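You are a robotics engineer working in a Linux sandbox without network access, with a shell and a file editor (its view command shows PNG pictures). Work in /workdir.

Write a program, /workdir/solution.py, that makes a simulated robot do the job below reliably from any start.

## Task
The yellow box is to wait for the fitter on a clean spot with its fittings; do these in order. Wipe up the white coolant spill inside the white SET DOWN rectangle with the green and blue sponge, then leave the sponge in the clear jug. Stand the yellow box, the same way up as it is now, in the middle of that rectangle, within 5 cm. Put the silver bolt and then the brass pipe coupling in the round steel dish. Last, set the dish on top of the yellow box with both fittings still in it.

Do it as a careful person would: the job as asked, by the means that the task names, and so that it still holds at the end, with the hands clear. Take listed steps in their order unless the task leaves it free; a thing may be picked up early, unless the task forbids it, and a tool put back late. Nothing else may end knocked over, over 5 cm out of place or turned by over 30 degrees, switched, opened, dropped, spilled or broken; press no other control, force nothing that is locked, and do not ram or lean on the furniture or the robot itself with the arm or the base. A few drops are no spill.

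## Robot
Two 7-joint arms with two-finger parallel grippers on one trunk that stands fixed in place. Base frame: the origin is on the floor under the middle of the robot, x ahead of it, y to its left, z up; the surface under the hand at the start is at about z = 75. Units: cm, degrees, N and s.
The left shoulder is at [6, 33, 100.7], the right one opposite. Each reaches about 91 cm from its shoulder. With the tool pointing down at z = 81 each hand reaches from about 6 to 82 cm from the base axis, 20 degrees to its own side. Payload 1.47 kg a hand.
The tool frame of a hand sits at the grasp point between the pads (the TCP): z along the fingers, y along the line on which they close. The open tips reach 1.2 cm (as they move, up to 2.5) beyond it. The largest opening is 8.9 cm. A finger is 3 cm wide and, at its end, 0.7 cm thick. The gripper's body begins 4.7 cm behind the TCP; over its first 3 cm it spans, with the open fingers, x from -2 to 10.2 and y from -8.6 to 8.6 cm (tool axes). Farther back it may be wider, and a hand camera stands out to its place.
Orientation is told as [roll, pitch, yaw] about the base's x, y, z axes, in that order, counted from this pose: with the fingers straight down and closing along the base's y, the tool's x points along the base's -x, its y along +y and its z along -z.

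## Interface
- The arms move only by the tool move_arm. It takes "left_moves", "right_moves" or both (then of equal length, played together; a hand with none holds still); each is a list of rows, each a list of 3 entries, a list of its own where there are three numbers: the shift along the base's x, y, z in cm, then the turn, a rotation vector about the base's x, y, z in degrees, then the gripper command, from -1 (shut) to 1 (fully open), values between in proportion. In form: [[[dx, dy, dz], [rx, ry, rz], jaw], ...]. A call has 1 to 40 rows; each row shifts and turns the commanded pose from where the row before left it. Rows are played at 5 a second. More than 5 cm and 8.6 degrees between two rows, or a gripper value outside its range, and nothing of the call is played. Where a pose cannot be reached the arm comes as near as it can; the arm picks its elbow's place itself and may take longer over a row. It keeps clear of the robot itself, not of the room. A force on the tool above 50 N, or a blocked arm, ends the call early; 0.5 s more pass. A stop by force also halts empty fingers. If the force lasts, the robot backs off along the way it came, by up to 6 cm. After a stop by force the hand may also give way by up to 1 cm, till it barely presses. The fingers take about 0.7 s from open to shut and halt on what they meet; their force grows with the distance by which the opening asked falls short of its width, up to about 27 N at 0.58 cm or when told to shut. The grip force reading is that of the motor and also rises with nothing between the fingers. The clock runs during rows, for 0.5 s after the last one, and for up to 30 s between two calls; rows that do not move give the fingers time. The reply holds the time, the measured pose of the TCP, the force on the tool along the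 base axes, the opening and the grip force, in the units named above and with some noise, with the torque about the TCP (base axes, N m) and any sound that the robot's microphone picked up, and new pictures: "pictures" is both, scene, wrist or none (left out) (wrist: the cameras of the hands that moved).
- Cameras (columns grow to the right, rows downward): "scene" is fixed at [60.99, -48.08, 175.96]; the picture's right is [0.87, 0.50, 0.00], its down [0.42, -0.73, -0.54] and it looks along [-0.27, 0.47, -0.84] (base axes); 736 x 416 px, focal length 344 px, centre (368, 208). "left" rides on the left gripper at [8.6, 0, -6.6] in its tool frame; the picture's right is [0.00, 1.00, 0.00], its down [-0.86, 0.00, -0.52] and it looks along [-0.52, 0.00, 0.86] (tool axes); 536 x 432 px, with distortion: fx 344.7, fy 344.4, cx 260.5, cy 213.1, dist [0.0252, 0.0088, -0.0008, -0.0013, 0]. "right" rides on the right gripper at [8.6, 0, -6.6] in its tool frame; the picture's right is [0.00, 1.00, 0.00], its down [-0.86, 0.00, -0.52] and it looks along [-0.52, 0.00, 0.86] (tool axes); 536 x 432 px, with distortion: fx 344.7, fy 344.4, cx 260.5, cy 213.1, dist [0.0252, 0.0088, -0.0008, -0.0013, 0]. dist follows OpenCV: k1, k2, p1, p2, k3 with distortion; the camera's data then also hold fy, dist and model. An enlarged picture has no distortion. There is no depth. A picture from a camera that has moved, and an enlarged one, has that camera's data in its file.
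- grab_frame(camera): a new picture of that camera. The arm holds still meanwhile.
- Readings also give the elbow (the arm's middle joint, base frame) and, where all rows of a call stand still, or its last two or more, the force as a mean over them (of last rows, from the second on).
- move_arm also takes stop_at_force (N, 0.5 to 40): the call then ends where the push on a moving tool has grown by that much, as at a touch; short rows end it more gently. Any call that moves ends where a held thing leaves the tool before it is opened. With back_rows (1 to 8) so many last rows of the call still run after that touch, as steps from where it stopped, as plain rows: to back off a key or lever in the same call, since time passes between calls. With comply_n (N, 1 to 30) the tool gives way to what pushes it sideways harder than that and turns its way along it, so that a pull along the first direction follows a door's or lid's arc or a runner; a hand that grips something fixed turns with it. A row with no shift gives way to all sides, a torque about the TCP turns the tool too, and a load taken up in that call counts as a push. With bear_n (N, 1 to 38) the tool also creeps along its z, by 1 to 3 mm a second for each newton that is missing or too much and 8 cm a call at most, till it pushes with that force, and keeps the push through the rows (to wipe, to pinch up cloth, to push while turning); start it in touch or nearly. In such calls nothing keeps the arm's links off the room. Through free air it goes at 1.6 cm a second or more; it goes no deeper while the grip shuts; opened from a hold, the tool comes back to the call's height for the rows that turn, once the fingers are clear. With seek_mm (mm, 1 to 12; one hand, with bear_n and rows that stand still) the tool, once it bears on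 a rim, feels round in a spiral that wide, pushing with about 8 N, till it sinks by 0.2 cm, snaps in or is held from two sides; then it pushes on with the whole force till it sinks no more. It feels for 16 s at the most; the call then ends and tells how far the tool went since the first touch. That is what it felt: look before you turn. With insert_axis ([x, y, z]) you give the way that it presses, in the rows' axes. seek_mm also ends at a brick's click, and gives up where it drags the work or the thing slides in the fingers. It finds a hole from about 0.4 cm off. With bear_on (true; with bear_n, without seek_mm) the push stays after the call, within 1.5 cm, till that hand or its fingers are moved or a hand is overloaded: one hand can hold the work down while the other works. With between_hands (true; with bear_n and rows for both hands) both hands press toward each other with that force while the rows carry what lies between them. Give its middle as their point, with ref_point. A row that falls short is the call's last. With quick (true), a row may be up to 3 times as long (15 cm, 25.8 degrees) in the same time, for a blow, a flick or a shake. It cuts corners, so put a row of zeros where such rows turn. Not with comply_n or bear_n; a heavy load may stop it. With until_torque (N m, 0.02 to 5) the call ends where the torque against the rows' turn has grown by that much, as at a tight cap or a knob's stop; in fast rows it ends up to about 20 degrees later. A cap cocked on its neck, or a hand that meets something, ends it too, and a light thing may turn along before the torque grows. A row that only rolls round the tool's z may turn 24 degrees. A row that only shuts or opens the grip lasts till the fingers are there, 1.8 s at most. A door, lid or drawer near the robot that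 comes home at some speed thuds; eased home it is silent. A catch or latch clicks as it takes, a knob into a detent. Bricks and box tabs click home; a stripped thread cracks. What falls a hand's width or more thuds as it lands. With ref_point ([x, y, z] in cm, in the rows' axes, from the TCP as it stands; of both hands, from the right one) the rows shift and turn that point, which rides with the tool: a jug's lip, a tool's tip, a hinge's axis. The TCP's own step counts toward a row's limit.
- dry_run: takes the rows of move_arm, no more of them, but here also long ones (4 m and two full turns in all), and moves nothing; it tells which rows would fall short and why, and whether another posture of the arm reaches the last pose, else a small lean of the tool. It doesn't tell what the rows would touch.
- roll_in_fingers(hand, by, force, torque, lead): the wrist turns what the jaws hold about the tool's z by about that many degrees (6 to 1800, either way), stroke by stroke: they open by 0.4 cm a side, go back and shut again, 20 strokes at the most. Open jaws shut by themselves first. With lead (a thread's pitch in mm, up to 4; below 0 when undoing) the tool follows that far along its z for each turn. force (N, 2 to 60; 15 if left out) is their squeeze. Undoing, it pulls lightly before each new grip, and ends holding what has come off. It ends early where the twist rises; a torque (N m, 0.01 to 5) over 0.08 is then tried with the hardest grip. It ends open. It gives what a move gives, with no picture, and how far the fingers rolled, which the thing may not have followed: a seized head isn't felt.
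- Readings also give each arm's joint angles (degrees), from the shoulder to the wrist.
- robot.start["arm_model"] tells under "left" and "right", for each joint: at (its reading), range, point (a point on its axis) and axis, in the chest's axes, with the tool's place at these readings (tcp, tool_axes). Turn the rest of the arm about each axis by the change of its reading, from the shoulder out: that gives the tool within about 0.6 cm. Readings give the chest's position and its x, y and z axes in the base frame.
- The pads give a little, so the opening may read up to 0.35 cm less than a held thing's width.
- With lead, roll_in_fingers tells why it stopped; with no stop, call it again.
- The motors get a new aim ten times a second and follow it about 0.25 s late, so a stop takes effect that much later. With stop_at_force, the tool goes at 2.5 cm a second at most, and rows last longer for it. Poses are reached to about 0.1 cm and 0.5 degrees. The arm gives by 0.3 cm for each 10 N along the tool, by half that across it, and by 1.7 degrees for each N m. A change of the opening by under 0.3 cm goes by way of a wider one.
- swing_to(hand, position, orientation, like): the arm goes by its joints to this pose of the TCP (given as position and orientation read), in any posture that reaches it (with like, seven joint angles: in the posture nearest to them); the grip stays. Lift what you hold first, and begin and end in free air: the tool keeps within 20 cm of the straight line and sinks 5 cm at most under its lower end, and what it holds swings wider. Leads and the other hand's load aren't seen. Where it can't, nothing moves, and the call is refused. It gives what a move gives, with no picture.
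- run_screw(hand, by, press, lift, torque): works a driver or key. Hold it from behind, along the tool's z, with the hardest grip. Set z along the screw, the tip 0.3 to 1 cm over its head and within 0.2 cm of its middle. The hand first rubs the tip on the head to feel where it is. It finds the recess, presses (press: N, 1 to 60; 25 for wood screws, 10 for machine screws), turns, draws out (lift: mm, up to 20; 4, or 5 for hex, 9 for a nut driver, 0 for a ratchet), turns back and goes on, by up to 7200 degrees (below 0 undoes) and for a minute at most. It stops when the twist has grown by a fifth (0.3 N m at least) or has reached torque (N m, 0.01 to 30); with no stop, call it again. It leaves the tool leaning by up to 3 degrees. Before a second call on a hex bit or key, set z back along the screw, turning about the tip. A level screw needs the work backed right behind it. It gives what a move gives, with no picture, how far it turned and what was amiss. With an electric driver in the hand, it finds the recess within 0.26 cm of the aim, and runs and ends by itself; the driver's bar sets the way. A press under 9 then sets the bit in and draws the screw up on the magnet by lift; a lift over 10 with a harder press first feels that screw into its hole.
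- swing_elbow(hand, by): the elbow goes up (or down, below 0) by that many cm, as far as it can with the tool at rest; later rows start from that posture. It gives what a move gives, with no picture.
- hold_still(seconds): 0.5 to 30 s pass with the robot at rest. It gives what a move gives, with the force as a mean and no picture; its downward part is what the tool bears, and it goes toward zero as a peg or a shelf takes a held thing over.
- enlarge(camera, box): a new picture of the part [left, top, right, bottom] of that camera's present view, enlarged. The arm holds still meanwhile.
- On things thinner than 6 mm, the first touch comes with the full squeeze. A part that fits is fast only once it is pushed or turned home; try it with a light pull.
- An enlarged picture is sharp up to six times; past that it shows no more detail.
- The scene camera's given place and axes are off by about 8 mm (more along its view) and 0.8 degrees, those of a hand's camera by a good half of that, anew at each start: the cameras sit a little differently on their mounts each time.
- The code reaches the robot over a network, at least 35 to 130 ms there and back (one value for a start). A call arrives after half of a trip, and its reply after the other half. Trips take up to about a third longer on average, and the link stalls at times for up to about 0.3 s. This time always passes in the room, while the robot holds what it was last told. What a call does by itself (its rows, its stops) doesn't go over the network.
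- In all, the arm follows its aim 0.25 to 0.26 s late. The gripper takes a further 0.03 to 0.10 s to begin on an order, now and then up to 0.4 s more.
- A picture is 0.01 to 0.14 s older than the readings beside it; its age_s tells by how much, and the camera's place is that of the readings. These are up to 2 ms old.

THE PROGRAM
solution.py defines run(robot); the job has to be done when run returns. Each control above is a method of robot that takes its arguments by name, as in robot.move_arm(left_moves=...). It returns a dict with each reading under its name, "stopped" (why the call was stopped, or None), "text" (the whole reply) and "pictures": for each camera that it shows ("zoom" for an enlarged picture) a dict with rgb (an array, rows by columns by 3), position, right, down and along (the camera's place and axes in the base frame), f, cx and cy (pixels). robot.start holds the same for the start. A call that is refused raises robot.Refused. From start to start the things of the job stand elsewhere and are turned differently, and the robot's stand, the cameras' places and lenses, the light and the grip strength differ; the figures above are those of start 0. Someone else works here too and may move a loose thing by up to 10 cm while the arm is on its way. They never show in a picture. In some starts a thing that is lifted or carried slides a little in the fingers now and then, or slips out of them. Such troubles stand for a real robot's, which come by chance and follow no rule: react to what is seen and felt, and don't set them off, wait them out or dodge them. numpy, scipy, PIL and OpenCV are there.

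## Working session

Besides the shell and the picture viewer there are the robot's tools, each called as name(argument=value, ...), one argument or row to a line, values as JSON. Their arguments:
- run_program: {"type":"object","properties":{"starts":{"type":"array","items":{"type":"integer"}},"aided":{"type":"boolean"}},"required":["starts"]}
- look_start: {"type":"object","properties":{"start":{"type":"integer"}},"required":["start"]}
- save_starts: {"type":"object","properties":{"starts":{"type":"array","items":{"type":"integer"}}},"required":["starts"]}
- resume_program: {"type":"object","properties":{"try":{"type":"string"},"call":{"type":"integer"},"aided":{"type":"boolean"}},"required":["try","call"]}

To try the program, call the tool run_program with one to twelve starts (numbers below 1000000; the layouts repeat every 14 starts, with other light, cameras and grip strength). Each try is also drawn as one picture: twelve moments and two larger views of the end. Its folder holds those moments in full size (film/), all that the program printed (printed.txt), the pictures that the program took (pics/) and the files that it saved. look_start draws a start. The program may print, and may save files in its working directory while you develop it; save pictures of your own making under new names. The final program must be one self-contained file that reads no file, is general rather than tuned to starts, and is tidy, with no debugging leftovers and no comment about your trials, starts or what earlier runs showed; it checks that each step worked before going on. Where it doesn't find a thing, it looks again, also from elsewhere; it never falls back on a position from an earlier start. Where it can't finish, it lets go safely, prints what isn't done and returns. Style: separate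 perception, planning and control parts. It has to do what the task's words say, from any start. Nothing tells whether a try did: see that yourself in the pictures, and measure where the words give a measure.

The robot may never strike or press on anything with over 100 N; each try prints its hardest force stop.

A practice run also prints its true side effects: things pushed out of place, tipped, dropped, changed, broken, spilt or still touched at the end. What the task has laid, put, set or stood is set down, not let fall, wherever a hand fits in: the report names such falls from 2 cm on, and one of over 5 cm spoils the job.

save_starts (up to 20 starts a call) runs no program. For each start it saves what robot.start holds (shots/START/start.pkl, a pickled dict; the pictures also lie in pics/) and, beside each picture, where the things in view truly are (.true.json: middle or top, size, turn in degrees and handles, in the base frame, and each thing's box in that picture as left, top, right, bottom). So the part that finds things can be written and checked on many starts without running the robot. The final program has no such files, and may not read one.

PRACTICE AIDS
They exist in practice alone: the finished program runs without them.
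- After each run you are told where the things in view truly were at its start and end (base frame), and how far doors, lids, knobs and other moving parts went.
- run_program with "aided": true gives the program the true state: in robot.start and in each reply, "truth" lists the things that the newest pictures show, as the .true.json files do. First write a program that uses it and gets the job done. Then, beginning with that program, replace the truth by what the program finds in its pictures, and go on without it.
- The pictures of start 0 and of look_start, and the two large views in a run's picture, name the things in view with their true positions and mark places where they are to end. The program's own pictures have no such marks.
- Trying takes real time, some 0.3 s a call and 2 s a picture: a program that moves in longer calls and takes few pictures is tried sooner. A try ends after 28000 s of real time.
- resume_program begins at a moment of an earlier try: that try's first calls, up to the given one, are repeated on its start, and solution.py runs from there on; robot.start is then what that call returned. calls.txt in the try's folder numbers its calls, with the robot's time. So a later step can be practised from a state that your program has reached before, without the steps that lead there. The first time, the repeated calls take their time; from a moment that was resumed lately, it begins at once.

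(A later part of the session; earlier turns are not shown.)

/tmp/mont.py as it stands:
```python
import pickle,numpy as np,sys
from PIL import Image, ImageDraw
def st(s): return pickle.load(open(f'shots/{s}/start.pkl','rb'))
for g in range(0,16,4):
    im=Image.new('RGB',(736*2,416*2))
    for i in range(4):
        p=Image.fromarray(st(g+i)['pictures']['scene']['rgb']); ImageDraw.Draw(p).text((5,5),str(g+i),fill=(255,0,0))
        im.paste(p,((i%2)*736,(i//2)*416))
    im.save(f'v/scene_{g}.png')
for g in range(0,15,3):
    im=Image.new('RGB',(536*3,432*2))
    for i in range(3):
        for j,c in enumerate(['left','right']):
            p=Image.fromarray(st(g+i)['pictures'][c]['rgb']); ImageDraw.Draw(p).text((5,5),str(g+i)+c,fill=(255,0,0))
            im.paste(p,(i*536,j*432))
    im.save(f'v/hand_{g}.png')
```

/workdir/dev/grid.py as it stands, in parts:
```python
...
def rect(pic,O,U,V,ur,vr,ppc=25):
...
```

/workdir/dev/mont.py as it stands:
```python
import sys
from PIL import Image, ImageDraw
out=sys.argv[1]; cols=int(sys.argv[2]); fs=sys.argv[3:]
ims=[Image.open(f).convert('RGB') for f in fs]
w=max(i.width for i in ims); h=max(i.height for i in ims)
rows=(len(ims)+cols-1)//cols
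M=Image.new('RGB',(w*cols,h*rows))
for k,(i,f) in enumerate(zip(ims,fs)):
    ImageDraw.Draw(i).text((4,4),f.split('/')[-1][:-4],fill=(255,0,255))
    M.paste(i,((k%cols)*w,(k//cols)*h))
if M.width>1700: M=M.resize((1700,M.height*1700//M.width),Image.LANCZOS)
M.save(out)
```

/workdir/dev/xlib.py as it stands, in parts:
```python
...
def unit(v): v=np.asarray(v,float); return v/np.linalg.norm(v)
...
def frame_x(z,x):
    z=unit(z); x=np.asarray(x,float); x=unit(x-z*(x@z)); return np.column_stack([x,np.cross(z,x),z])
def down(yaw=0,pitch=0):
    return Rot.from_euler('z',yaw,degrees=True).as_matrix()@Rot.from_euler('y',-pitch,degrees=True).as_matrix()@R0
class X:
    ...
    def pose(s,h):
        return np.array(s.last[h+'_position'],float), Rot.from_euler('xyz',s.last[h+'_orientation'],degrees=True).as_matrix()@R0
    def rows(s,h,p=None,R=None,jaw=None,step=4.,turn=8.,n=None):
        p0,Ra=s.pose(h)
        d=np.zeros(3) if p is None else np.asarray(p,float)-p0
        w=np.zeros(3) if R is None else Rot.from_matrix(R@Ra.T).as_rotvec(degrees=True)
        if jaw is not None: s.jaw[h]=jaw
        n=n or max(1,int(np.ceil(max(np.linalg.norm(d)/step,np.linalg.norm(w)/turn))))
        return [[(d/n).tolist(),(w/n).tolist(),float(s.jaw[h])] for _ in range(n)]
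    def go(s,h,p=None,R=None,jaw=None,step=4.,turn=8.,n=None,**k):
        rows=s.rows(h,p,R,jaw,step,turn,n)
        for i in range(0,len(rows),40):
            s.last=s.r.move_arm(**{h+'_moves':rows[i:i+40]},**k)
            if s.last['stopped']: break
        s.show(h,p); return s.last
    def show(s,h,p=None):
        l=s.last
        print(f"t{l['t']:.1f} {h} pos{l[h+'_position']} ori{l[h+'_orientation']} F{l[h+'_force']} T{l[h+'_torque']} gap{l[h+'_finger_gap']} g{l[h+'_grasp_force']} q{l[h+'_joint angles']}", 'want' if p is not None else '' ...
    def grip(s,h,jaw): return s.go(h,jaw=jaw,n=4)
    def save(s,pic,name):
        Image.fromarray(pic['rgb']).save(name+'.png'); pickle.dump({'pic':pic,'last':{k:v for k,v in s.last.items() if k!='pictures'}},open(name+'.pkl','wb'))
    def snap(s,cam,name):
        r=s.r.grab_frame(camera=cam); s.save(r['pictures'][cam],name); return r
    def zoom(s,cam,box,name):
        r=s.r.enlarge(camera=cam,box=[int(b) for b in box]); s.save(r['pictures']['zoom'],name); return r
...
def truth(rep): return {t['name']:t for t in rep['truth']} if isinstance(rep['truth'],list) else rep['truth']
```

View /workdir/v/a.png

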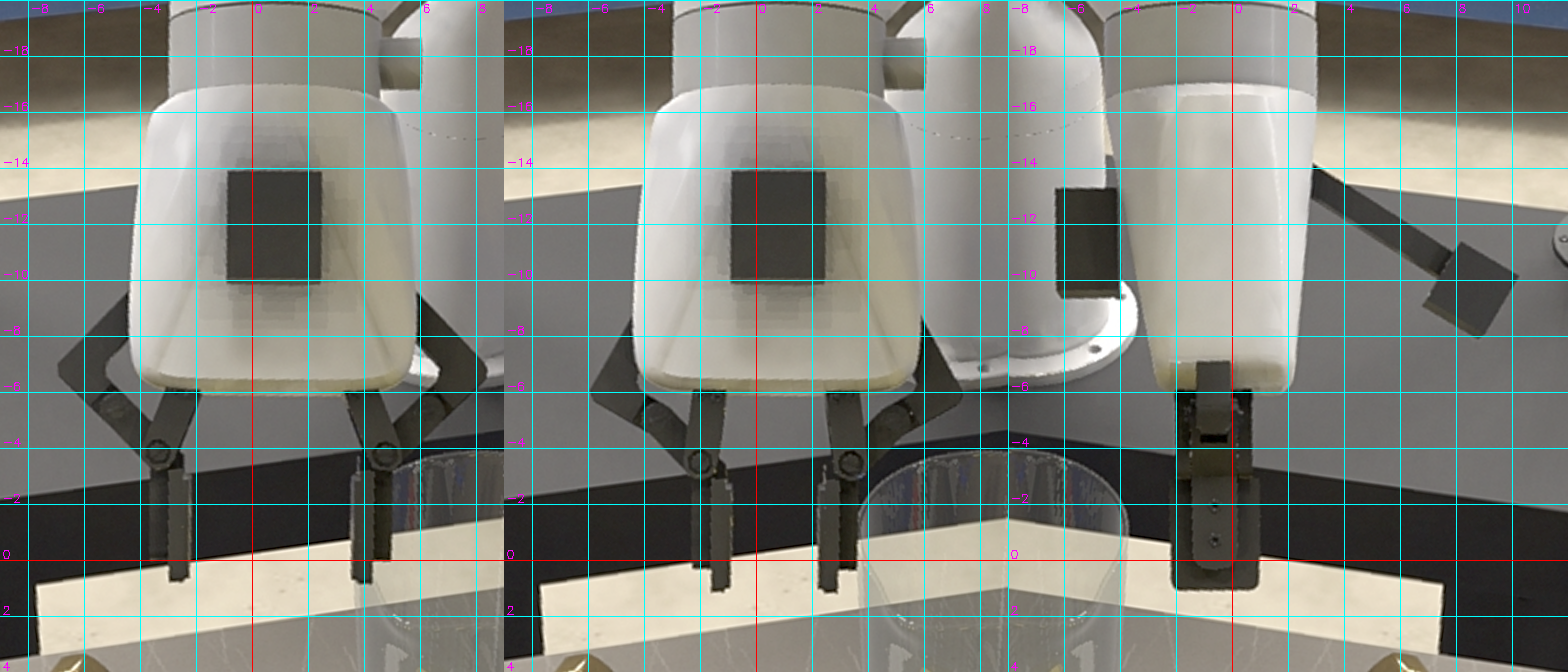

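```bash
cd /workdir; cat >> dev/xlib.py <<'E'
def proj(pic,P):
    d=np.asarray(P,float)-pic['position']; z=np.maximum(d@pic['along'],1e-3)
    a=(d@pic['right'])/z; b=(d@pic['down'])/z
    if pic.get('dist') is not None:
        k1,k2,p1,p2,k3=pic['dist']; r=np.minimum(a*a+b*b,4); g=1+r*(k1+r*(k2+r*k3))
        a,b=a*g+2*p1*a*b+p2*(r+2*a*a), b*g+p1*(r+2*b*b)+2*p2*a*b
    return np.stack([pic['cx']+pic['f']*a,pic['cy']+pic.get('fy',pic['f'])*b],-1)
E
cat > /tmp/m.py <<'E'
import sys; sys.path.insert(0,'/workdir/dev')
from grid import *
ex,ey,ez=np.eye(3)
st=pickle.load(open('/workdir/shots/10/start.pkl','rb'))
a=rect(st['pictures']['right'],np.array([52,-23.2,96.6]),ey,ex,(-15,15),(-10,10),26)
st=pickle.load(open('/workdir/shots/5/start.pkl','rb'))
b=rect(st['pictures']['left'],np.array([57,-14.7,75]),ex,-ez,(-15,15),(-23,-3),26)
d=pickle.load(open('/workdir/runs/002_start3/sponge.pkl','rb'))
u=unit([6.6,6,0]); v=np.cross(u,ez)
c=rect(d['pic'],np.array([50.3,3.7,78.2]),u,v,(-7.5,7.5),(-5,5),52)
d=pickle.load(open('/workdir/runs/002_start3/jug.pkl','rb'))
u=np.array([np.cos(np.radians(132)),np.sin(np.radians(132)),0]); v=np.cross(u,ez)
e=rect(d['pic'],np.array([41.8,24,89.5]),u,v,(-15,15),(-10,10),26)
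Image.fromarray(np.vstack([np.hstack([a,b]),np.hstack([c,e])])).save('/workdir/v/a.png')
E
python3 /tmp/m.py
```

```text
(no output)
```

View /workdir/v/a.png

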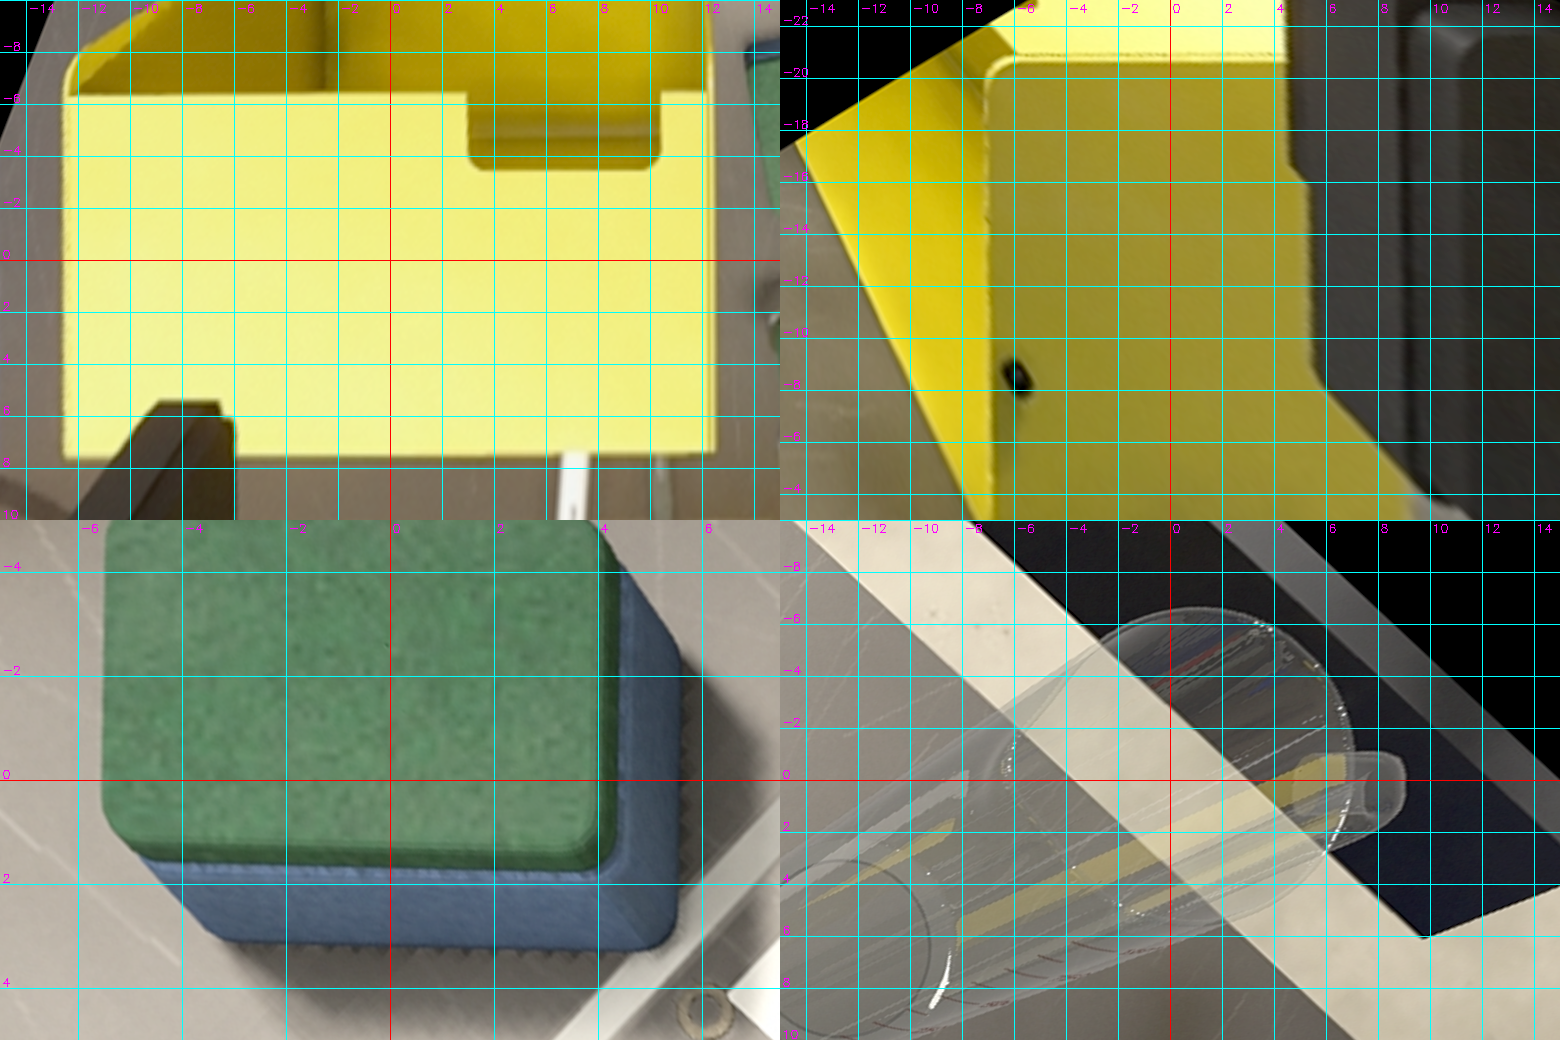

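```bash
cd /workdir/dev && cat > e2.py <<'E'
def run(robot):
    x=X(robot); sc=robot.start['pictures']['scene']
    T=truth(robot.start)
    def zoomat(P,half,name):
        u=proj(sc,P); k=sc['f']*half/((np.array(P)-sc['position'])@sc['along'])
        r=x.zoom('scene',[max(0,u[0]-k),max(0,u[1]-k),min(736,u[0]+k),min(416,u[1]+k)],name); print(name,[ {k:v for k,v in t.items() if k!='box'} for t in r['truth'] if t['name'] in('sponge','yellow box')]); return r
    c=np.array(T['sponge']['centre'])
    x.go('left',c+[0,0,12],down(42)); x.snap('left','s0')
    x.go('left',[c[0],c[1],77.8],step=2)
    for j in (0.4,0.2,0,-0.3,-1):
        x.grip('left',j)
    zoomat(c,10,'s1'); x.snap('left','s1l')
    x.go('left',c+[0,0,8],step=2); zoomat(c+[0,0,6],10,'s2')
    x.last=robot.hold_still(seconds=1); x.show('left')
    x.go('left',[c[0],c[1],77.9],step=2); x.grip('left',1)
    x.go('left',[35,35,118],down(0))
    b=np.array(T['yellow box']['centre'])
    R=frame_x([1,0,0],[0,1,0])
    p=np.array([b[0]-6.3-6,b[1],96.45])
    print(robot.dry_run(right_moves=x.rows('right',p,R,n=1))['text'])
    x.go('right',p,R,jaw=-0.2); x.snap('right','b0')
    x.go('right',p+[10,0,0],step=2); x.snap('right','b1')
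    x.last=robot.hold_still(seconds=1); x.show('right')
    x.grip('right',-1)
    x.last=robot.hold_still(seconds=1); x.show('right')
    x.go('right',p+[10,0,4],step=1)
    x.last=robot.hold_still(seconds=1); x.show('right'); zoomat(b,20,'b2')
    x.last=robot.hold_still(seconds=5); x.show('right'); zoomat(b,20,'b3')
    x.go('right',p+[10,0,0.1],step=1); x.grip('right',-0.2)
    x.go('right',p,step=2)
E
cat xlib.py e2.py > ../solution.py
```

```text
(no output)
```

run_program(
  starts=[3],
  aided=true,
)

```text
start 3: the program ran to its end; ended at 54 s after 32 calls; force stops 0; side effects: sponge was laid on the spill, not wiped over it; picture: runs/003_start3/film.png
truly, at the start (base frame, cm): sponge middle [50.3, 3.7, 76.6]; measuring jug middle [41.8, 24.0, 82.2], turned 132.0 degrees; yellow box middle [62.0, -32.8, 85.8], turned 0.0 degrees; fixture table set-down area top [66.0, 12.0, 75.0], turned -180.0 degrees; bolt middle [45.9, -13.3, 75.9], turned 125.0 degrees; steel parts dish middle [38.3, -28.3, 77.1], turned -116.0 degrees; brass coupling middle [35.6, 4.9, 76.4], turned 143.0 degrees
truly, at the end (base frame, cm): sponge middle [50.4, 3.7, 76.6]; measuring jug middle [41.8, 23.1, 82.2], turned 135.0 degrees; yellow box middle [61.6, -32.8, 85.8], turned 0.0 degrees; fixture table set-down area top [66.0, 12.0, 75.0], turned -180.0 degrees; bolt middle [45.9, -13.3, 75.9], turned 125.0 degrees; steel parts dish middle [38.3, -28.3, 77.1], turned -116.0 degrees; brass coupling middle [35.6, 4.9, 76.4], turned 143.0 degrees; washer middle [80.0, -29.3, 75.1], turned -180.0 degrees; plug gauge middle [80.5, -15.3, 80.2], turned -170.0 degrees; spanner middle [88.5, -23.7, 75.4], turned -177.0 degrees
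truly, parts that move: outer green start button slides from 0 (shut) to 4 (open) mm: -0 at the start, -0 to -0 on the way, -0 at the end; blue reset button slides from 0 (shut) to 4 (open) mm: -0 at the start, -0 to -0 on the way, -0 at the end
3, -90.0] F[-0.2, -0.6, 1.1] T[-0.02, 0.01, 0.03] gap3.58 g0.0 q[106.6, -88.3, -103.2, 166.3, -12.2, -93.2, -175.5] want [ 49.7 -32.8  96.4] 
t33.2 right pos[59.79, -32.69, 96.52] ori[90.0, 0.2, -90.0] F[-0.3, 0.3, -0.1] T[0.01, 0.02, -0.02] gap3.58 g0.0 q[118.6, -71.5, -108.1, 146.8, -7.4, -84.1, -154.4] want [ 59.7 -32.8  96.4] 
t35.1 right pos[59.75, -32.73, 96.53] ori[90.0, 0.1, -90.0] F[0.1, 0.3, 0.1] T[0.0, 0.02, 0.01] gap3.58 g0.1 q[118.5, -71.5, -108.1, 146.9, -7.4, -84.1, -154.5]   
t36.9 right pos[59.74, -32.74, 96.5] ori[89.9, 0.0, -90.0] F[-0.4, 0.4, -0.2] T[-0.05, 0.05, -0.26] gap0.2 g25.0 q[118.5, -71.4, -108.1, 146.9, -7.4, -84.1, -154.5]   
t38.5 right pos[59.74, -32.74, 96.5] ori[89.9, 0.0, -90.0] F[-0.3, -1.4, -0.1] T[-0.08, 0.0, 0.18] gap0.2 g24.8 q[118.5, -71.4, -108.1, 146.9, -7.4, -84.1, -154.5]   
t40.7 right pos[59.74, -32.89, 100.39] ori[89.8, -0.2, -90.0] F[-0.6, -0.1, -11.1] T[0.03, 0.49, 0.02] gap0.2 g24.3 q[115.5, -65.0, -101.7, 148.5, -0.2, -81.4, -152.8] want [ 59.7 -32.8 100.4] 
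t42.3 right pos[59.75, -32.91, 100.44] ori[89.9, -0.2, -90.0] F[-0.4, -0.3, -10.7] T[0.02, 0.47, 0.01] gap0.2 g25.7 q[115.5, -65.0, -101.7, 148.5, -0.1, -81.3, -152.7]   
b2 [{'name': 'sponge', 'centre': [50.4, 3.7, 76.6], 'corners': [[49.1, -1.5, 75.3], [55.7, 4.5, 76.7], [51.7, 9.0, 77.9], [45.1, 2.9, 75.3]], 'top_z': 78.2}, {'name': 'yellow box', 'centre': [61.9, -33.0, 89.7], 'size': [15.6, 25.0, 21.6], 'yaw': 0.0, 'tilt': 1, 'foot_top_z': [78.8, 100.7]}]
t48.3 right pos[59.75, -32.91, 100.43] ori[89.9, -0.2, -90.0] F[-0.5, 0.7, -9.6] T[0.0, 0.43, 0.02] gap0.2 g24.9 q[115.5, -65.0, -101.7, 148.5, -0.1, -81.3, -152.7]   
b3 [{'name': 'sponge', 'centre': [50.4, 3.7, 76.6], 'corners': [[49.1, -1.5, 75.3], [55.7, 4.5, 76.7], [51.7, 9.0, 77.9], [45.1, 2.9, 75.3]], 'top_z': 78.2}, {'name': 'yellow box', 'centre': [61.9, -33.0, 89.7], 'size': [15.6, 25.0, 21.6], 'yaw': 0.0, 'tilt': 1, 'foot_top_z': [78.8, 100.7]}]
t50.1 right pos[59.69, -32.67, 96.58] ori[90.0, -0.1, -90.0] F[-0.2, -0.4, -9.7] T[0.08, 0.39, 0.01] gap0.2 g25.2 q[119.3, -69.2, -109.3, 147.0, -7.2, -84.5, -152.1] want [ 59.7 -32.8  96.6] 
t52.7 right pos[59.69, -32.64, 96.55] ori[90.0, -0.1, -90.0] F[0.2, -0.1, 0.1] T[0.01, 0.0, 0.0] gap3.58 g0.0 q[119.4, -69.2, -109.4, 146.9, -7.2, -84.5, -152.0]   
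t54.5 right pos[49.62, -33.03, 96.49] ori[90.0, -0.1, -90.0] F[0.4, -0.2, 0.3] T[-0.02, -0.02, 0.0] gap3.58 g0.0 q[108.9, -78.2, -106.4, 165.9, -11.8, -94.7, -164.6] want [ 49.7 -32.8  96.4]
```

```bash
cd /workdir/runs/003_start3; head -32 printed.txt | cut -c1-420; python3 ../../dev/mont.py /workdir/v/a.png 3 s0.png s1.png s1l.png s2.png b0.png b1.png b2.png film/$(ls film | sed -n 8p) film/$(ls film | sed -n 9p); ls film
```

```text
t2.9 left pos[50.19, 3.66, 88.67] ori[-0.2, 0.0, 42.0] F[0.6, -0.1, 0.1] T[0.03, 0.02, -0.01] gap8.88 g0.1 q[46.6, 16.6, -14.1, 110.1, 5.1, 53.7, -108.0] want [50.3  3.7 88.6] 
t5.2 left pos[50.38, 3.8, 77.85] ori[-0.1, 0.0, 42.0] F[0.9, -0.5, 0.0] T[-0.03, 0.0, 0.01] gap8.88 g0.0 q[46.1, 27.8, -13.4, 114.0, 10.0, 39.1, -111.6] want [50.3  3.7 77.8] 
t7.7 left pos[50.4, 3.76, 77.85] ori[-0.2, 0.0, 42.0] F[0.9, 0.1, 1.5] T[0.02, 0.05, -0.01] gap6.24 g1.9 q[46.1, 27.8, -13.4, 114.0, 10.0, 39.0, -111.6]   
t9.3 left pos[50.45, 3.71, 77.91] ori[-0.3, 0.0, 42.0] F[-0.2, -0.2, 4.0] T[-0.03, 0.02, -0.02] gap5.49 g6.1 q[46.1, 27.8, -13.4, 114.0, 10.0, 39.0, -111.6]   
t10.9 left pos[50.48, 3.72, 78.0] ori[-0.4, 0.0, 42.0] F[0.0, 1.3, 4.9] T[0.02, -0.01, 0.0] gap4.76 g8.3 q[46.1, 27.7, -13.4, 114.0, 10.0, 39.0, -111.6]   
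t12.8 left pos[50.51, 3.71, 78.1] ori[-0.4, -0.1, 42.0] F[-1.1, -0.4, 6.2] T[0.03, 0.04, -0.02] gap3.54 g12.4 q[46.2, 27.6, -13.5, 114.0, 9.9, 39.0, -111.4]   
t14.4 left pos[50.54, 3.65, 78.25] ori[-0.4, 0.2, 42.0] F[0.3, 1.8, 7.1] T[0.0, 0.0, 0.02] gap2.28 g26.6 q[45.9, 27.6, -13.2, 113.7, 10.0, 39.5, -111.6]   
s1 [{'name': 'sponge', 'centre': [50.5, 3.6, 76.6], 'corners': [[49.6, -1.3, 75.4], [55.5, 4.5, 76.1], [52.0, 8.5, 76.0], [45.5, 2.7, 76.1]], 'top_z': 78.3}, {'name': 'yellow box', 'centre': [62.0, -32.8, 85.8], 'size': [15.6, 25.0, 21.6], 'yaw': 0.0, 'tilt': 0, 'foot_top_z': [75.0, 96.6]}]
t16.4 left pos[50.17, 3.98, 84.2] ori[0.0, -0.1, 42.0] F[-0.2, 0.0, 0.5] T[0.02, -0.01, -0.03] gap2.25 g24.3 q[46.5, 20.4, -14.1, 112.9, 6.5, 47.4, -109.1] want [50.3  3.7 84.6] 
s2 [{'name': 'sponge', 'centre': [50.1, 3.9, 82.0], 'corners': [[48.7, -1.0, 81.4], [55.1, 4.7, 81.5], [51.5, 8.8, 81.5], [45.1, 3.0, 81.5]], 'top_z': 83.9}, {'name': 'yellow box', 'centre': [62.0, -32.8, 85.8], 'size': [15.6, 25.0, 21.6], 'yaw': 0.0, 'tilt': 0, 'foot_top_z': [75.0, 96.6]}]
t18.3 left pos[50.2, 3.95, 84.22] ori[0.0, -0.2, 42.0] F[-0.6, 0.9, -0.9] T[-0.01, -0.01, 0.0] gap2.21 g24.4 q[46.5, 20.4, -14.1, 112.9, 6.5, 47.3, -109.1]   
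t19.8 left pos[50.54, 3.47, 78.35] ori[-0.4, -0.2, 42.1] F[-0.9, 1.4, 9.9] T[0.01, 0.03, 0.04] gap2.27 g26.2 q[46.6, 27.6, -13.7, 113.5, 9.8, 39.5, -111.0] want [50.3  3.7 77.9] 
t22.6 left pos[50.62, 3.49, 78.52] ori[-0.4, -0.2, 42.2] F[0.3, -0.5, -0.4] T[0.01, 0.0, 0.02] gap8.87 g0.2 q[46.5, 27.4, -13.7, 113.4, 9.6, 39.8, -110.9]   
t26.2 left pos[34.35, 34.93, 117.25] ori[0.4, 0.2, -0.2] F[0.0, 0.3, -0.3] T[-0.01, 0.03, 0.03] gap8.87 g0.1 q[39.2, -38.1, -24.2, 111.7, -15.4, 103.7, -164.0] want [ 35  35 118] 
every row is in reach
t31.1 right pos[49.61, -32.85, 96.5] ori[90.0, -0.3, -90.0] F[-0.2, -0.6, 1.1] T[-0.02, 0.01, 0.03] gap3.58 g0.0 q[106.6, -88.3, -103.2, 166.3, -12.2, -93.2, -175.5] want [ 49.7 -32.8  96.4] 
t33.2 right pos[59.79, -32.69, 96.52] ori[90.0, 0.2, -90.0] F[-0.3, 0.3, -0.1] T[0.01, 0.02, -0.02] gap3.58 g0.0 q[118.6, -71.5, -108.1, 146.8, -7.4, -84.1, -154.4] want [ 59.7 -32.8  96.4] 
t35.1 right pos[59.75, -32.73, 96.53] ori[90.0, 0.1, -90.0] F[0.1, 0.3, 0.1] T[0.0, 0.02, 0.01] gap3.58 g0.1 q[118.5, -71.5, -108.1, 146.9, -7.4, -84.1, -154.5]   
t36.9 right pos[59.74, -32.74, 96.5] ori[89.9, 0.0, -90.0] F[-0.4, 0.4, -0.2] T[-0.05, 0.05, -0.26] gap0.2 g25.0 q[118.5, -71.4, -108.1, 146.9, -7.4, -84.1, -154.5]   
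t38.5 right pos[59.74, -32.74, 96.5] ori[89.9, 0.0, -90.0] F[-0.3, -1.4, -0.1] T[-0.08, 0.0, 0.18] gap0.2 g24.8 q[118.5, -71.4, -108.1, 146.9, -7.4, -84.1, -154.5]   
t40.7 right pos[59.74, -32.89, 100.39] ori[89.8, -0.2, -90.0] F[-0.6, -0.1, -11.1] T[0.03, 0.49, 0.02] gap0.2 g24.3 q[115.5, -65.0, -101.7, 148.5, -0.2, -81.4, -152.8] want [ 59.7 -32.8 100.4] 
t42.3 right pos[59.75, -32.91, 100.44] ori[89.9, -0.2, -90.0] F[-0.4, -0.3, -10.7] T[0.02, 0.47, 0.01] gap0.2 g25.7 q[115.5, -65.0, -101.7, 148.5, -0.1, -81.3, -152.7]   
b2 [{'name': 'sponge', 'centre': [50.4, 3.7, 76.6], 'corners': [[49.1, -1.5, 75.3], [55.7, 4.5, 76.7], [51.7, 9.0, 77.9], [45.1, 2.9, 75.3]], 'top_z': 78.2}, {'name': 'yellow box', 'centre': [61.9, -33.0, 89.7], 'size': [15.6, 25.0, 21.6], 'yaw': 0.0, 'tilt': 1, 'foot_top_z': [78.8, 100.7]}]
t48.3 right pos[59.75, -32.91, 100.43] ori[89.9, -0.2, -90.0] F[-0.5, 0.7, -9.6] T[0.0, 0.43, 0.02] gap0.2 g24.9 q[115.5, -65.0, -101.7, 148.5, -0.1, -81.3, -152.7]   
b3 [{'name': 'sponge', 'centre': [50.4, 3.7, 76.6], 'corners': [[49.1, -1.5, 75.3], [55.7, 4.5, 76.7], [51.7, 9.0, 77.9], [45.1, 2.9, 75.3]], 'top_z': 78.2}, {'name': 'yellow box', 'centre': [61.9, -33.0, 89.7], 'size': [15.6, 25.0, 21.6], 'yaw': 0.0, 'tilt': 1, 'foot_top_z': [78.8, 100.7]}]
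t50.1 right pos[59.69, -32.67, 96.58] ori[90.0, -0.1, -90.0] F[-0.2, -0.4, -9.7] T[0.08, 0.39, 0.01] gap0.2 g25.2 q[119.3, -69.2, -109.3, 147.0, -7.2, -84.5, -152.1] want [ 59.7 -32.8  96.6] 
t52.7 right pos[59.69, -32.64, 96.55] ori[90.0, -0.1, -90.0] F[0.2, -0.1, 0.1] T[0.01, 0.0, 0.0] gap3.58 g0.0 q[119.4, -69.2, -109.4, 146.9, -7.2, -84.5, -152.0]   
t54.5 right pos[49.62, -33.03, 96.49] ori[90.0, -0.1, -90.0] F[0.4, -0.2, 0.3] T[-0.02, -0.02, 0.0] gap3.58 g0.0 q[108.9, -78.2, -106.4, 165.9, -11.8, -94.7, -164.6] want [ 49.7 -32.8  96.4] 
00_0s.png
01_5s.png
02_11s.png
03_16s.png
04_23s.png
05_31s.png
06_31s.png
07_37s.png
08_42s.png
09_48s.png
10_54s.png
11_54s.png
```

View /workdir/v/a.png

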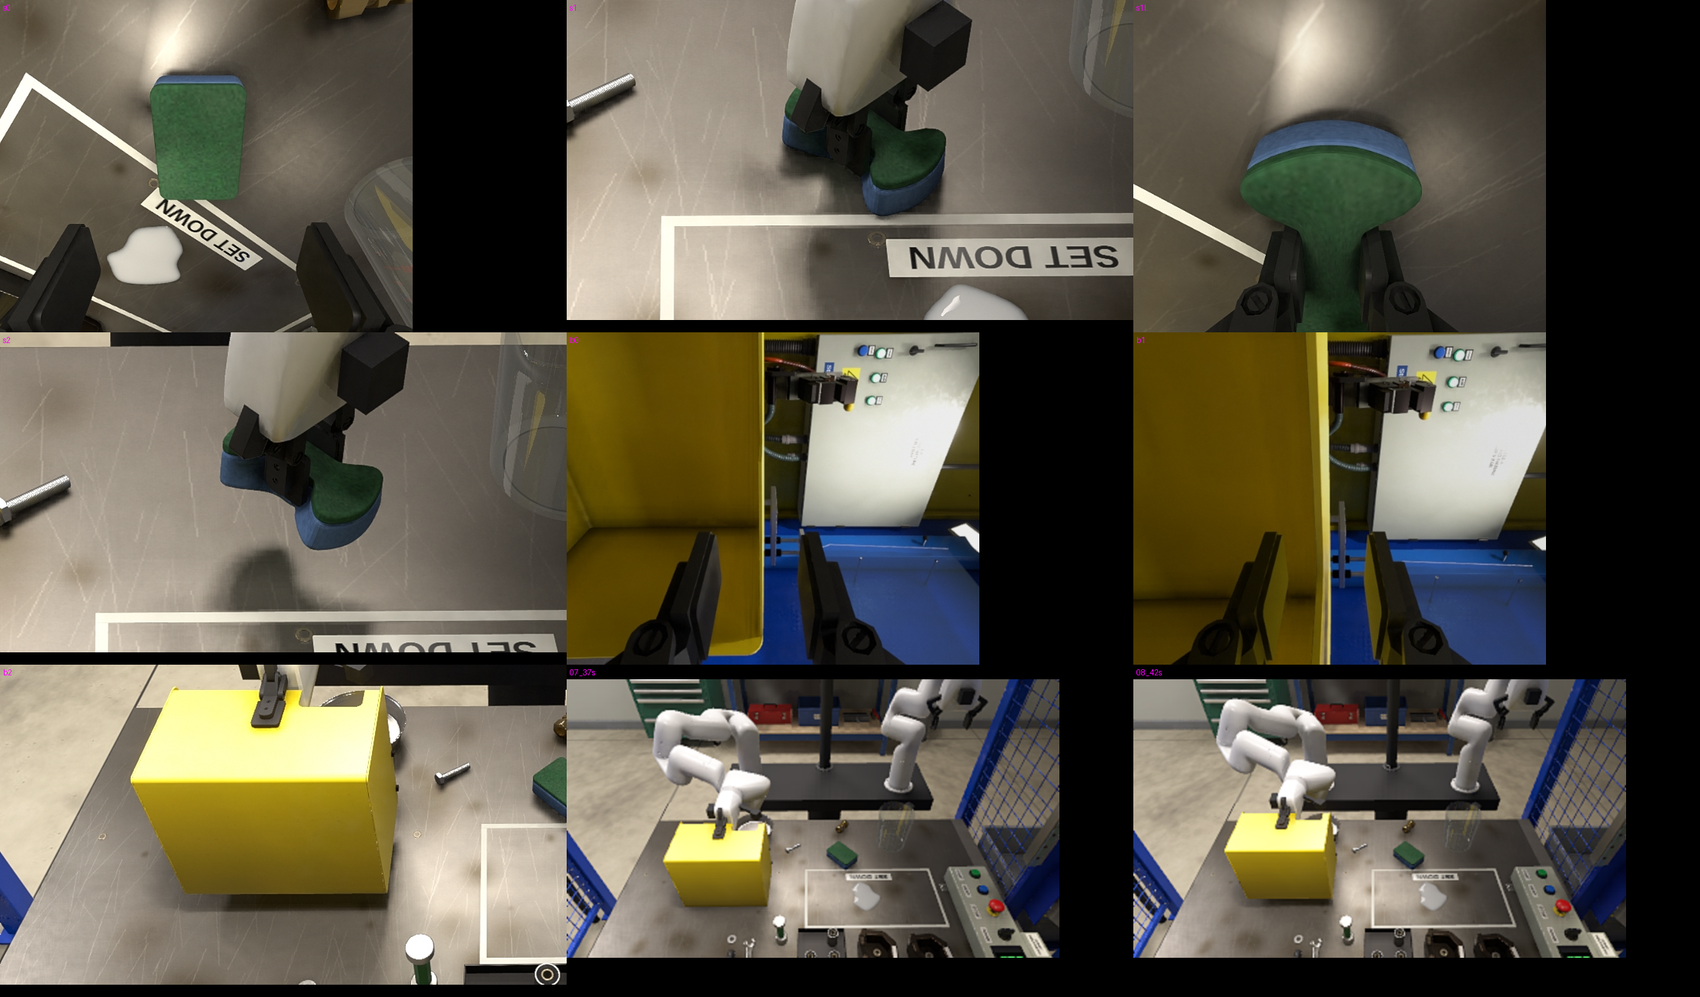

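```bash
cd /workdir/dev && cat > kin.py <<'E'
import numpy as np, pickle
from scipy.spatial.transform import Rotation as Rot
class Kin:
    def __init__(s,m,chest):
        s.at=np.array(m['at']); s.lo,s.hi=np.array(m['range']).T
        s.pt=np.array(m['point'])+chest; s.ax=np.array(m['axis']); s.ax/=np.linalg.norm(s.ax,axis=1)[:,None]
        s.tcp=np.array(m['tcp'])+chest; s.R=np.array(m['tool_axes']).T
        s.K=np.array([[[0,-a[2],a[1]],[a[2],0,-a[0]],[-a[1],a[0],0]] for a in s.ax]); s.K2=s.K@s.K
    def fk(s,q):
        th=np.radians(q-s.at); Rs=np.eye(3)+np.sin(th)[:,None,None]*s.K+(1-np.cos(th))[:,None,None]*s.K2
        R=np.eye(3); t=np.zeros(3); P=np.empty((7,3)); A=np.empty((7,3))
        for i in range(7):
            P[i]=R@s.pt[i]+t; A[i]=R@s.ax[i]
            R=R@Rs[i]; t=P[i]-R@s.pt[i]
        return R@s.tcp+t,R@s.R,P,A
    def ik(s,p,R,q,it=60,margin=3):
        q=np.array(q,float)
        for _ in range(it):
            p1,R1,P,A=s.fk(q)
            e=np.r_[p-p1,20*Rot.from_matrix(R@R1.T).as_rotvec()]
            if e@e<0.01: return q
            J=np.vstack([np.cross(A,p1-P).T,20*A.T])
            d=np.degrees(J.T@np.linalg.solve(J@J.T+4*np.eye(6),e)); d*=min(1,20/abs(d).max())
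            q=np.clip(q+d,s.lo+margin,s.hi-margin)
        return None
if __name__=='__main__':
    from xlib import *
    st=pickle.load(open('/workdir/shots/3/start.pkl','rb'))
    K={h:Kin(st['arm_model'][h],np.array(st['chest position'])) for h in('left','right')}
    np.set_printoptions(precision=1,suppress=True,linewidth=170)
    p,R,P,A=K['right'].fk(np.array([118.6,-71.5,-108.1,146.8,-7.4,-84.1,-154.4])); print(p,R,P,sep='\n')
    p,R,P,A=K['left'].fk(np.array([46.1,27.8,-13.4,114.0,10.0,39.1,-111.6])); print(p,R,P,sep='\n')
    for q4 in (-3,0,20,60,90,120,150,170,181):
        q=K['right'].at.copy(); q[3]=q4; P=K['right'].fk(q)[2]; print(q4,np.linalg.norm(P[4]-P[0]))
    rng=np.random.default_rng(0); k=K['right']
    for tgt in ([42,-35.4,96.5],[49.7,-35.4,96.5],[42,-23,96.5],[63.7,22,96.5],[53.7,12,96.5]):
      for cam in (1,-1):
        R=frame_x([1,0,0],[0,cam,0]); sols=[]
        for i in range(60):
            q=k.ik(np.array(tgt,float),R,rng.uniform(k.lo,k.hi))
            if q is not None:
                P=k.fk(q)[2]; sols.append((min((q-k.lo).min(),(k.hi-q).min()),q,P[3],P[4]))
        sols=[s for s in sols if s[2][2]>100]
        sols.sort(key=lambda s:-s[0]); print(tgt,cam,len(sols))
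        for s in sols[:4]: print('   ',round(s[0]),s[1],'elbow',s[2],'wrist',s[3])
E
python3 kin.py
```

```text
[ 59.8 -32.7  96.6]
[[ 0.  0.  1.]
 [ 1. -0. -0.]
 [ 0.  1. -0.]]
[[  6.  -33.  100.7]
 [  6.  -33.  100.7]
 [ 19.3 -57.4 110. ]
 [ 23.9 -55.5 108.5]
 [ 35.1 -25.8  93.3]
 [ 35.1 -25.8  93.3]
 [ 44.8 -32.7  96.6]]
[50.4  3.8 77.9]
[[-0.7 -0.7  0. ]
 [-0.7  0.7 -0. ]
 [ 0.  -0.  -1. ]]
[[  6.   33.  100.7]
 [  6.   33.  100.7]
 [ 15.5  23.2 126.6]
 [ 19.5  20.7 124.3]
 [ 43.6   7.2 102.6]
 [ 43.6   7.2 102.6]
 [ 50.4   3.8  92.9]]
-3 63.24235253438955
0 63.598969448891005
20 64.86183227680341
60 61.537217088488504
90 54.15749737971917
120 43.141209403973896
150 29.29887746640489
170 19.08090644792656
181 13.40104188979473
[42, -35.4, 96.5] 1 1
    3 [-147.8   82.6   83.3  177.7  160.5   30.8   15.1] elbow [-15.9 -52.9 103.9] wrist [ 17.3 -42.7  98.5]
[42, -35.4, 96.5] -1 1
    4 [  32.   -86.1 -100.9  177.2  161.5   29.6 -171.1] elbow [-16.1 -52.9 101.7] wrist [ 17.3 -42.9  97.7]
[49.7, -35.4, 96.5] 1 5
    9 [-121.    71.4   89.1  166.   165.9   47.1   25.3] elbow [ -3.8 -59.5 110. ] wrist [ 25.  -42.3  99.8]
    8 [-121.3   81.5   84.2  165.3  166.6   44.7   13.9] elbow [ -4.6 -60.5 104.5] wrist [ 25.  -42.8  98.3]
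    3 [ 10.8 -19.6 -18.9 169.2 171.7  60.   87.9] elbow [  1.3 -35.6 130. ] wrist [ 25.  -35.7 104.1]
    3 [-172.    19.2  164.4  169.2  172.    60.3   88.8] elbow [  1.4 -35.1 130.1] wrist [ 25.  -35.6 104.1]
[49.7, -35.4, 96.5] -1 7
    9 [-81.9  88.6  76.5 167.8 -13.2 -86.3   4.2] elbow [ 15.2 -61.3 100.2] wrist [ 25.  -27.8  96. ]
    8 [-125.4   45.4  104.7  167.6  166.6   53.5 -126.5] elbow [ -1.4 -52.2 122.2] wrist [ 25.  -39.9 102.6]
    7 [ 112.1   85.1  -81.4  168.3 -168.2   56.5   -7.8] elbow [ -0.2  -3.9 102.4] wrist [ 25.  -27.9  97.5]
    7 [-135.4   31.4  120.4  168.4  168.5   56.8 -110.8] elbow [ -0.1 -45.4 127.1] wrist [ 25.  -38.1 103.6]
[42, -23, 96.5] 1 4
    13 [ 153.2   81.2  -90.2  168.2 -152.7   17.1  149.6] elbow [-17.5 -15.2 105.2] wrist [ 17.3 -16.5 100.4]
    11 [ 154.4   73.4  -96.7  170.1 -146.1   21.4  134.5] elbow [-16.9 -16.3 109.7] wrist [ 17.3 -17.7 101.9]
    6 [ 166.1   49.9 -119.4  175.2 -136.7   38.4  101. ] elbow [-13.  -23.6 121.5] wrist [ 17.3 -21.6 104. ]
    6 [ 87.3  39.3 -44.5 175.4  43.4 -88.3 -53.9] elbow [ 10.7 -11.7 121. ] wrist [ 17.3 -27.5  90.4]
[42, -23, 96.5] -1 1
    4 [ 96.9  45.6 -51.6 176.5  43.5 -82.5 133. ] elbow [  7.3  -9.4 118.9] wrist [ 17.3 -28.2  90.9]
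[63.7, 22, 96.5] 1 9
    65 [  58.4   52.8   -3.8   71.5 -108.6   60.9   40.1] elbow [ 20.2 -10.6 114.3] wrist [ 39.   16.1 101.4]
    54 [ 83.1  63.5 -49.5  71.4 -76.1  38.4  41. ] elbow [ 13.3  -5.9 110.7] wrist [ 39.   16.2 101.5]
    41 [ 91.6  77.4 -72.8  73.7 -45.8  24.9  30.9] elbow [ 10.2  -3.9 105.6] wrist [ 39.   15.5 100.4]
    27 [  24.8   66.7   55.    75.1 -147.6   85.3   24.1] elbow [ 29.7 -17.3 109.5] wrist [39.  15.1 99.6]
[63.7, 22, 96.5] -1 12
    37 [  76.5   58.5  -36.    70.7  -87.3   45.7 -138. ] elbow [ 15.4  -7.3 112.4] wrist [ 39.   16.3 101.6]
    37 [  78.5   59.8  -39.9   70.7  -84.2   43.7 -138.2] elbow [ 14.8  -6.9 112. ] wrist [ 39.   16.3 101.6]
    34 [ -93.8  -67.3  122.9   71.7  -68.2   34.1 -140.7] elbow [ 12.3  -5.2 109.4] wrist [ 39.   16.1 101.3]
    30 [  89.8   73.2  -67.    72.8  -55.5   28.2 -144.8] elbow [ 10.9  -4.4 107.2] wrist [ 39.   15.7 100.9]
[53.7, 12, 96.5] 1 21
    70 [104.6  43.  -54.4 109.8 -95.6  45.7  60.2] elbow [  4.6 -10.4 120.1] wrist [ 29.    8.2 103.1]
    54 [-72.6 -46.1 121.2 109.8 -93.2  42.2  60.6] elbow [  3.4  -9.7 119.1] wrist [ 29.    8.2 103.1]
    49 [117.9  69.1 -79.8 110.8 -70.7  19.7  55.7] elbow [ -2.4  -6.1 110.3] wrist [ 29.    7.8 102.8]
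    49 [  96.7   68.9  -47.2   86.6  102.   -46.2 -122. ] elbow [  6.5  -4.1 107.9] wrist [29.  16.  90.1]
[53.7, 12, 96.5] -1 12
    51 [  77.6   30.2  -20.   110.9 -108.3   64.  -123.5] elbow [ 11.8 -14.8 123.6] wrist [ 29.    7.7 102.8]
    47 [ 98.8  71.1 -50.9  86.5 105.8 -43.5  56.9] elbow [  5.6  -3.9 107.1] wrist [29.  16.1 90.1]
    41 [  24.    36.1   42.6  113.3 -127.    88.  -134.1] elbow [ 23.2 -21.5 122.1] wrist [ 29.    6.7 102. ]
    40 [ 119.4   77.7  -85.   112.6  -58.    12.3 -130.9] elbow [ -3.6  -5.4 106.5] wrist [ 29.    7.  102.2]
```

```bash
cd /workdir/dev && cat > e3.py <<'E'
def run(robot):
    x=X(robot); sc=robot.start['pictures']['scene']
    T=truth(robot.start)
    def zoomat(P,half,name):
        u=proj(sc,P); k=sc['f']*half/((np.array(P)-sc['position'])@sc['along'])
        r=x.zoom('scene',[max(0,u[0]-k),max(0,u[1]-k),min(736,u[0]+k),min(416,u[1]+k)],name); print(name,[ {k:v for k,v in t.items() if k!='box'} for t in r['truth'] if t['name'] in('sponge',)]); return r
    c=np.array(T['sponge']['centre']); g=np.array(T['fixture table set-down area']['top']); j=np.array(T['measuring jug']['centre'])
    x.go('left',[c[0],c[1],105],down(42))
    x.go('left',[c[0],c[1],78.4],step=3)
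    x.grip('left',0)
    x.go('left',[c[0],c[1],81],step=2)
    x.go('left',[g[0],g[1]-10,81],down(0)); zoomat(g,12,'w0')
    x.go('left',[g[0],g[1]-10,77],step=0.5,stop_at_force=4)
    z=x.pose('left')[0][2]
    x.go('left',[g[0],g[1]+10,z],step=1.5); zoomat(g,12,'w1'); x.snap('left','w1l')
    x.go('left',[g[0],g[1]-10,z],step=1.5); zoomat(g,12,'w2')
    x.go('left',[g[0]-2.5,g[1]-10,z],step=1.5)
    x.go('left',[g[0]-2.5,g[1]+10,z],step=1.5); zoomat(g,12,'w3')
    x.go('left',[g[0]+2.5,g[1]+10,z],step=1.5)
    x.go('left',[g[0]+2.5,g[1]-10,z],step=1.5); zoomat(g,12,'w4')
    x.go('left',[g[0],g[1]-10,81],step=1.5)
    yaw=-5
    P=np.array([g[0],g[1]-5,z+0.3]); u=np.array([np.cos(np.radians(yaw)),np.sin(np.radians(yaw)),0])
    x.go('left',P+[0,0,2],down(yaw)); x.go('left',P); x.grip('left',1)
    x.go('left',P+[0,0,15]); x.snap('left','w5')
    Q=P-u*4.0; Q[2]=77.7
    x.go('left',Q+[0,0,15]-u*3,down(yaw+180,-0)) if False else None
    R=down(yaw,60)@np.diag([-1,-1,1.])
    x.go('left',Q+[0,0,22],down(yaw+90));x.go('left',Q+[0,0,22],down(yaw+179))
    x.go('left',Q+[0,0,15],R)
    x.go('left',Q+[0,0,3],R);x.snap('left','r0')
    x.go('left',Q,step=0.5,stop_at_force=4); x.grip('left',-0.3); zoomat(Q,12,'r1');x.snap('left','r1l')
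    x.go('left',Q+[0,0,25],step=3); zoomat(Q+[0,0,25],12,'r2')
    x.go('left',[j[0]+1,j[1]-1,103],down(yaw+180,0)); zoomat([j[0],j[1],95],14,'r3'); x.snap('left','r3l')
E
cat xlib.py e3.py > ../solution.py
```

```text
(no output)
```

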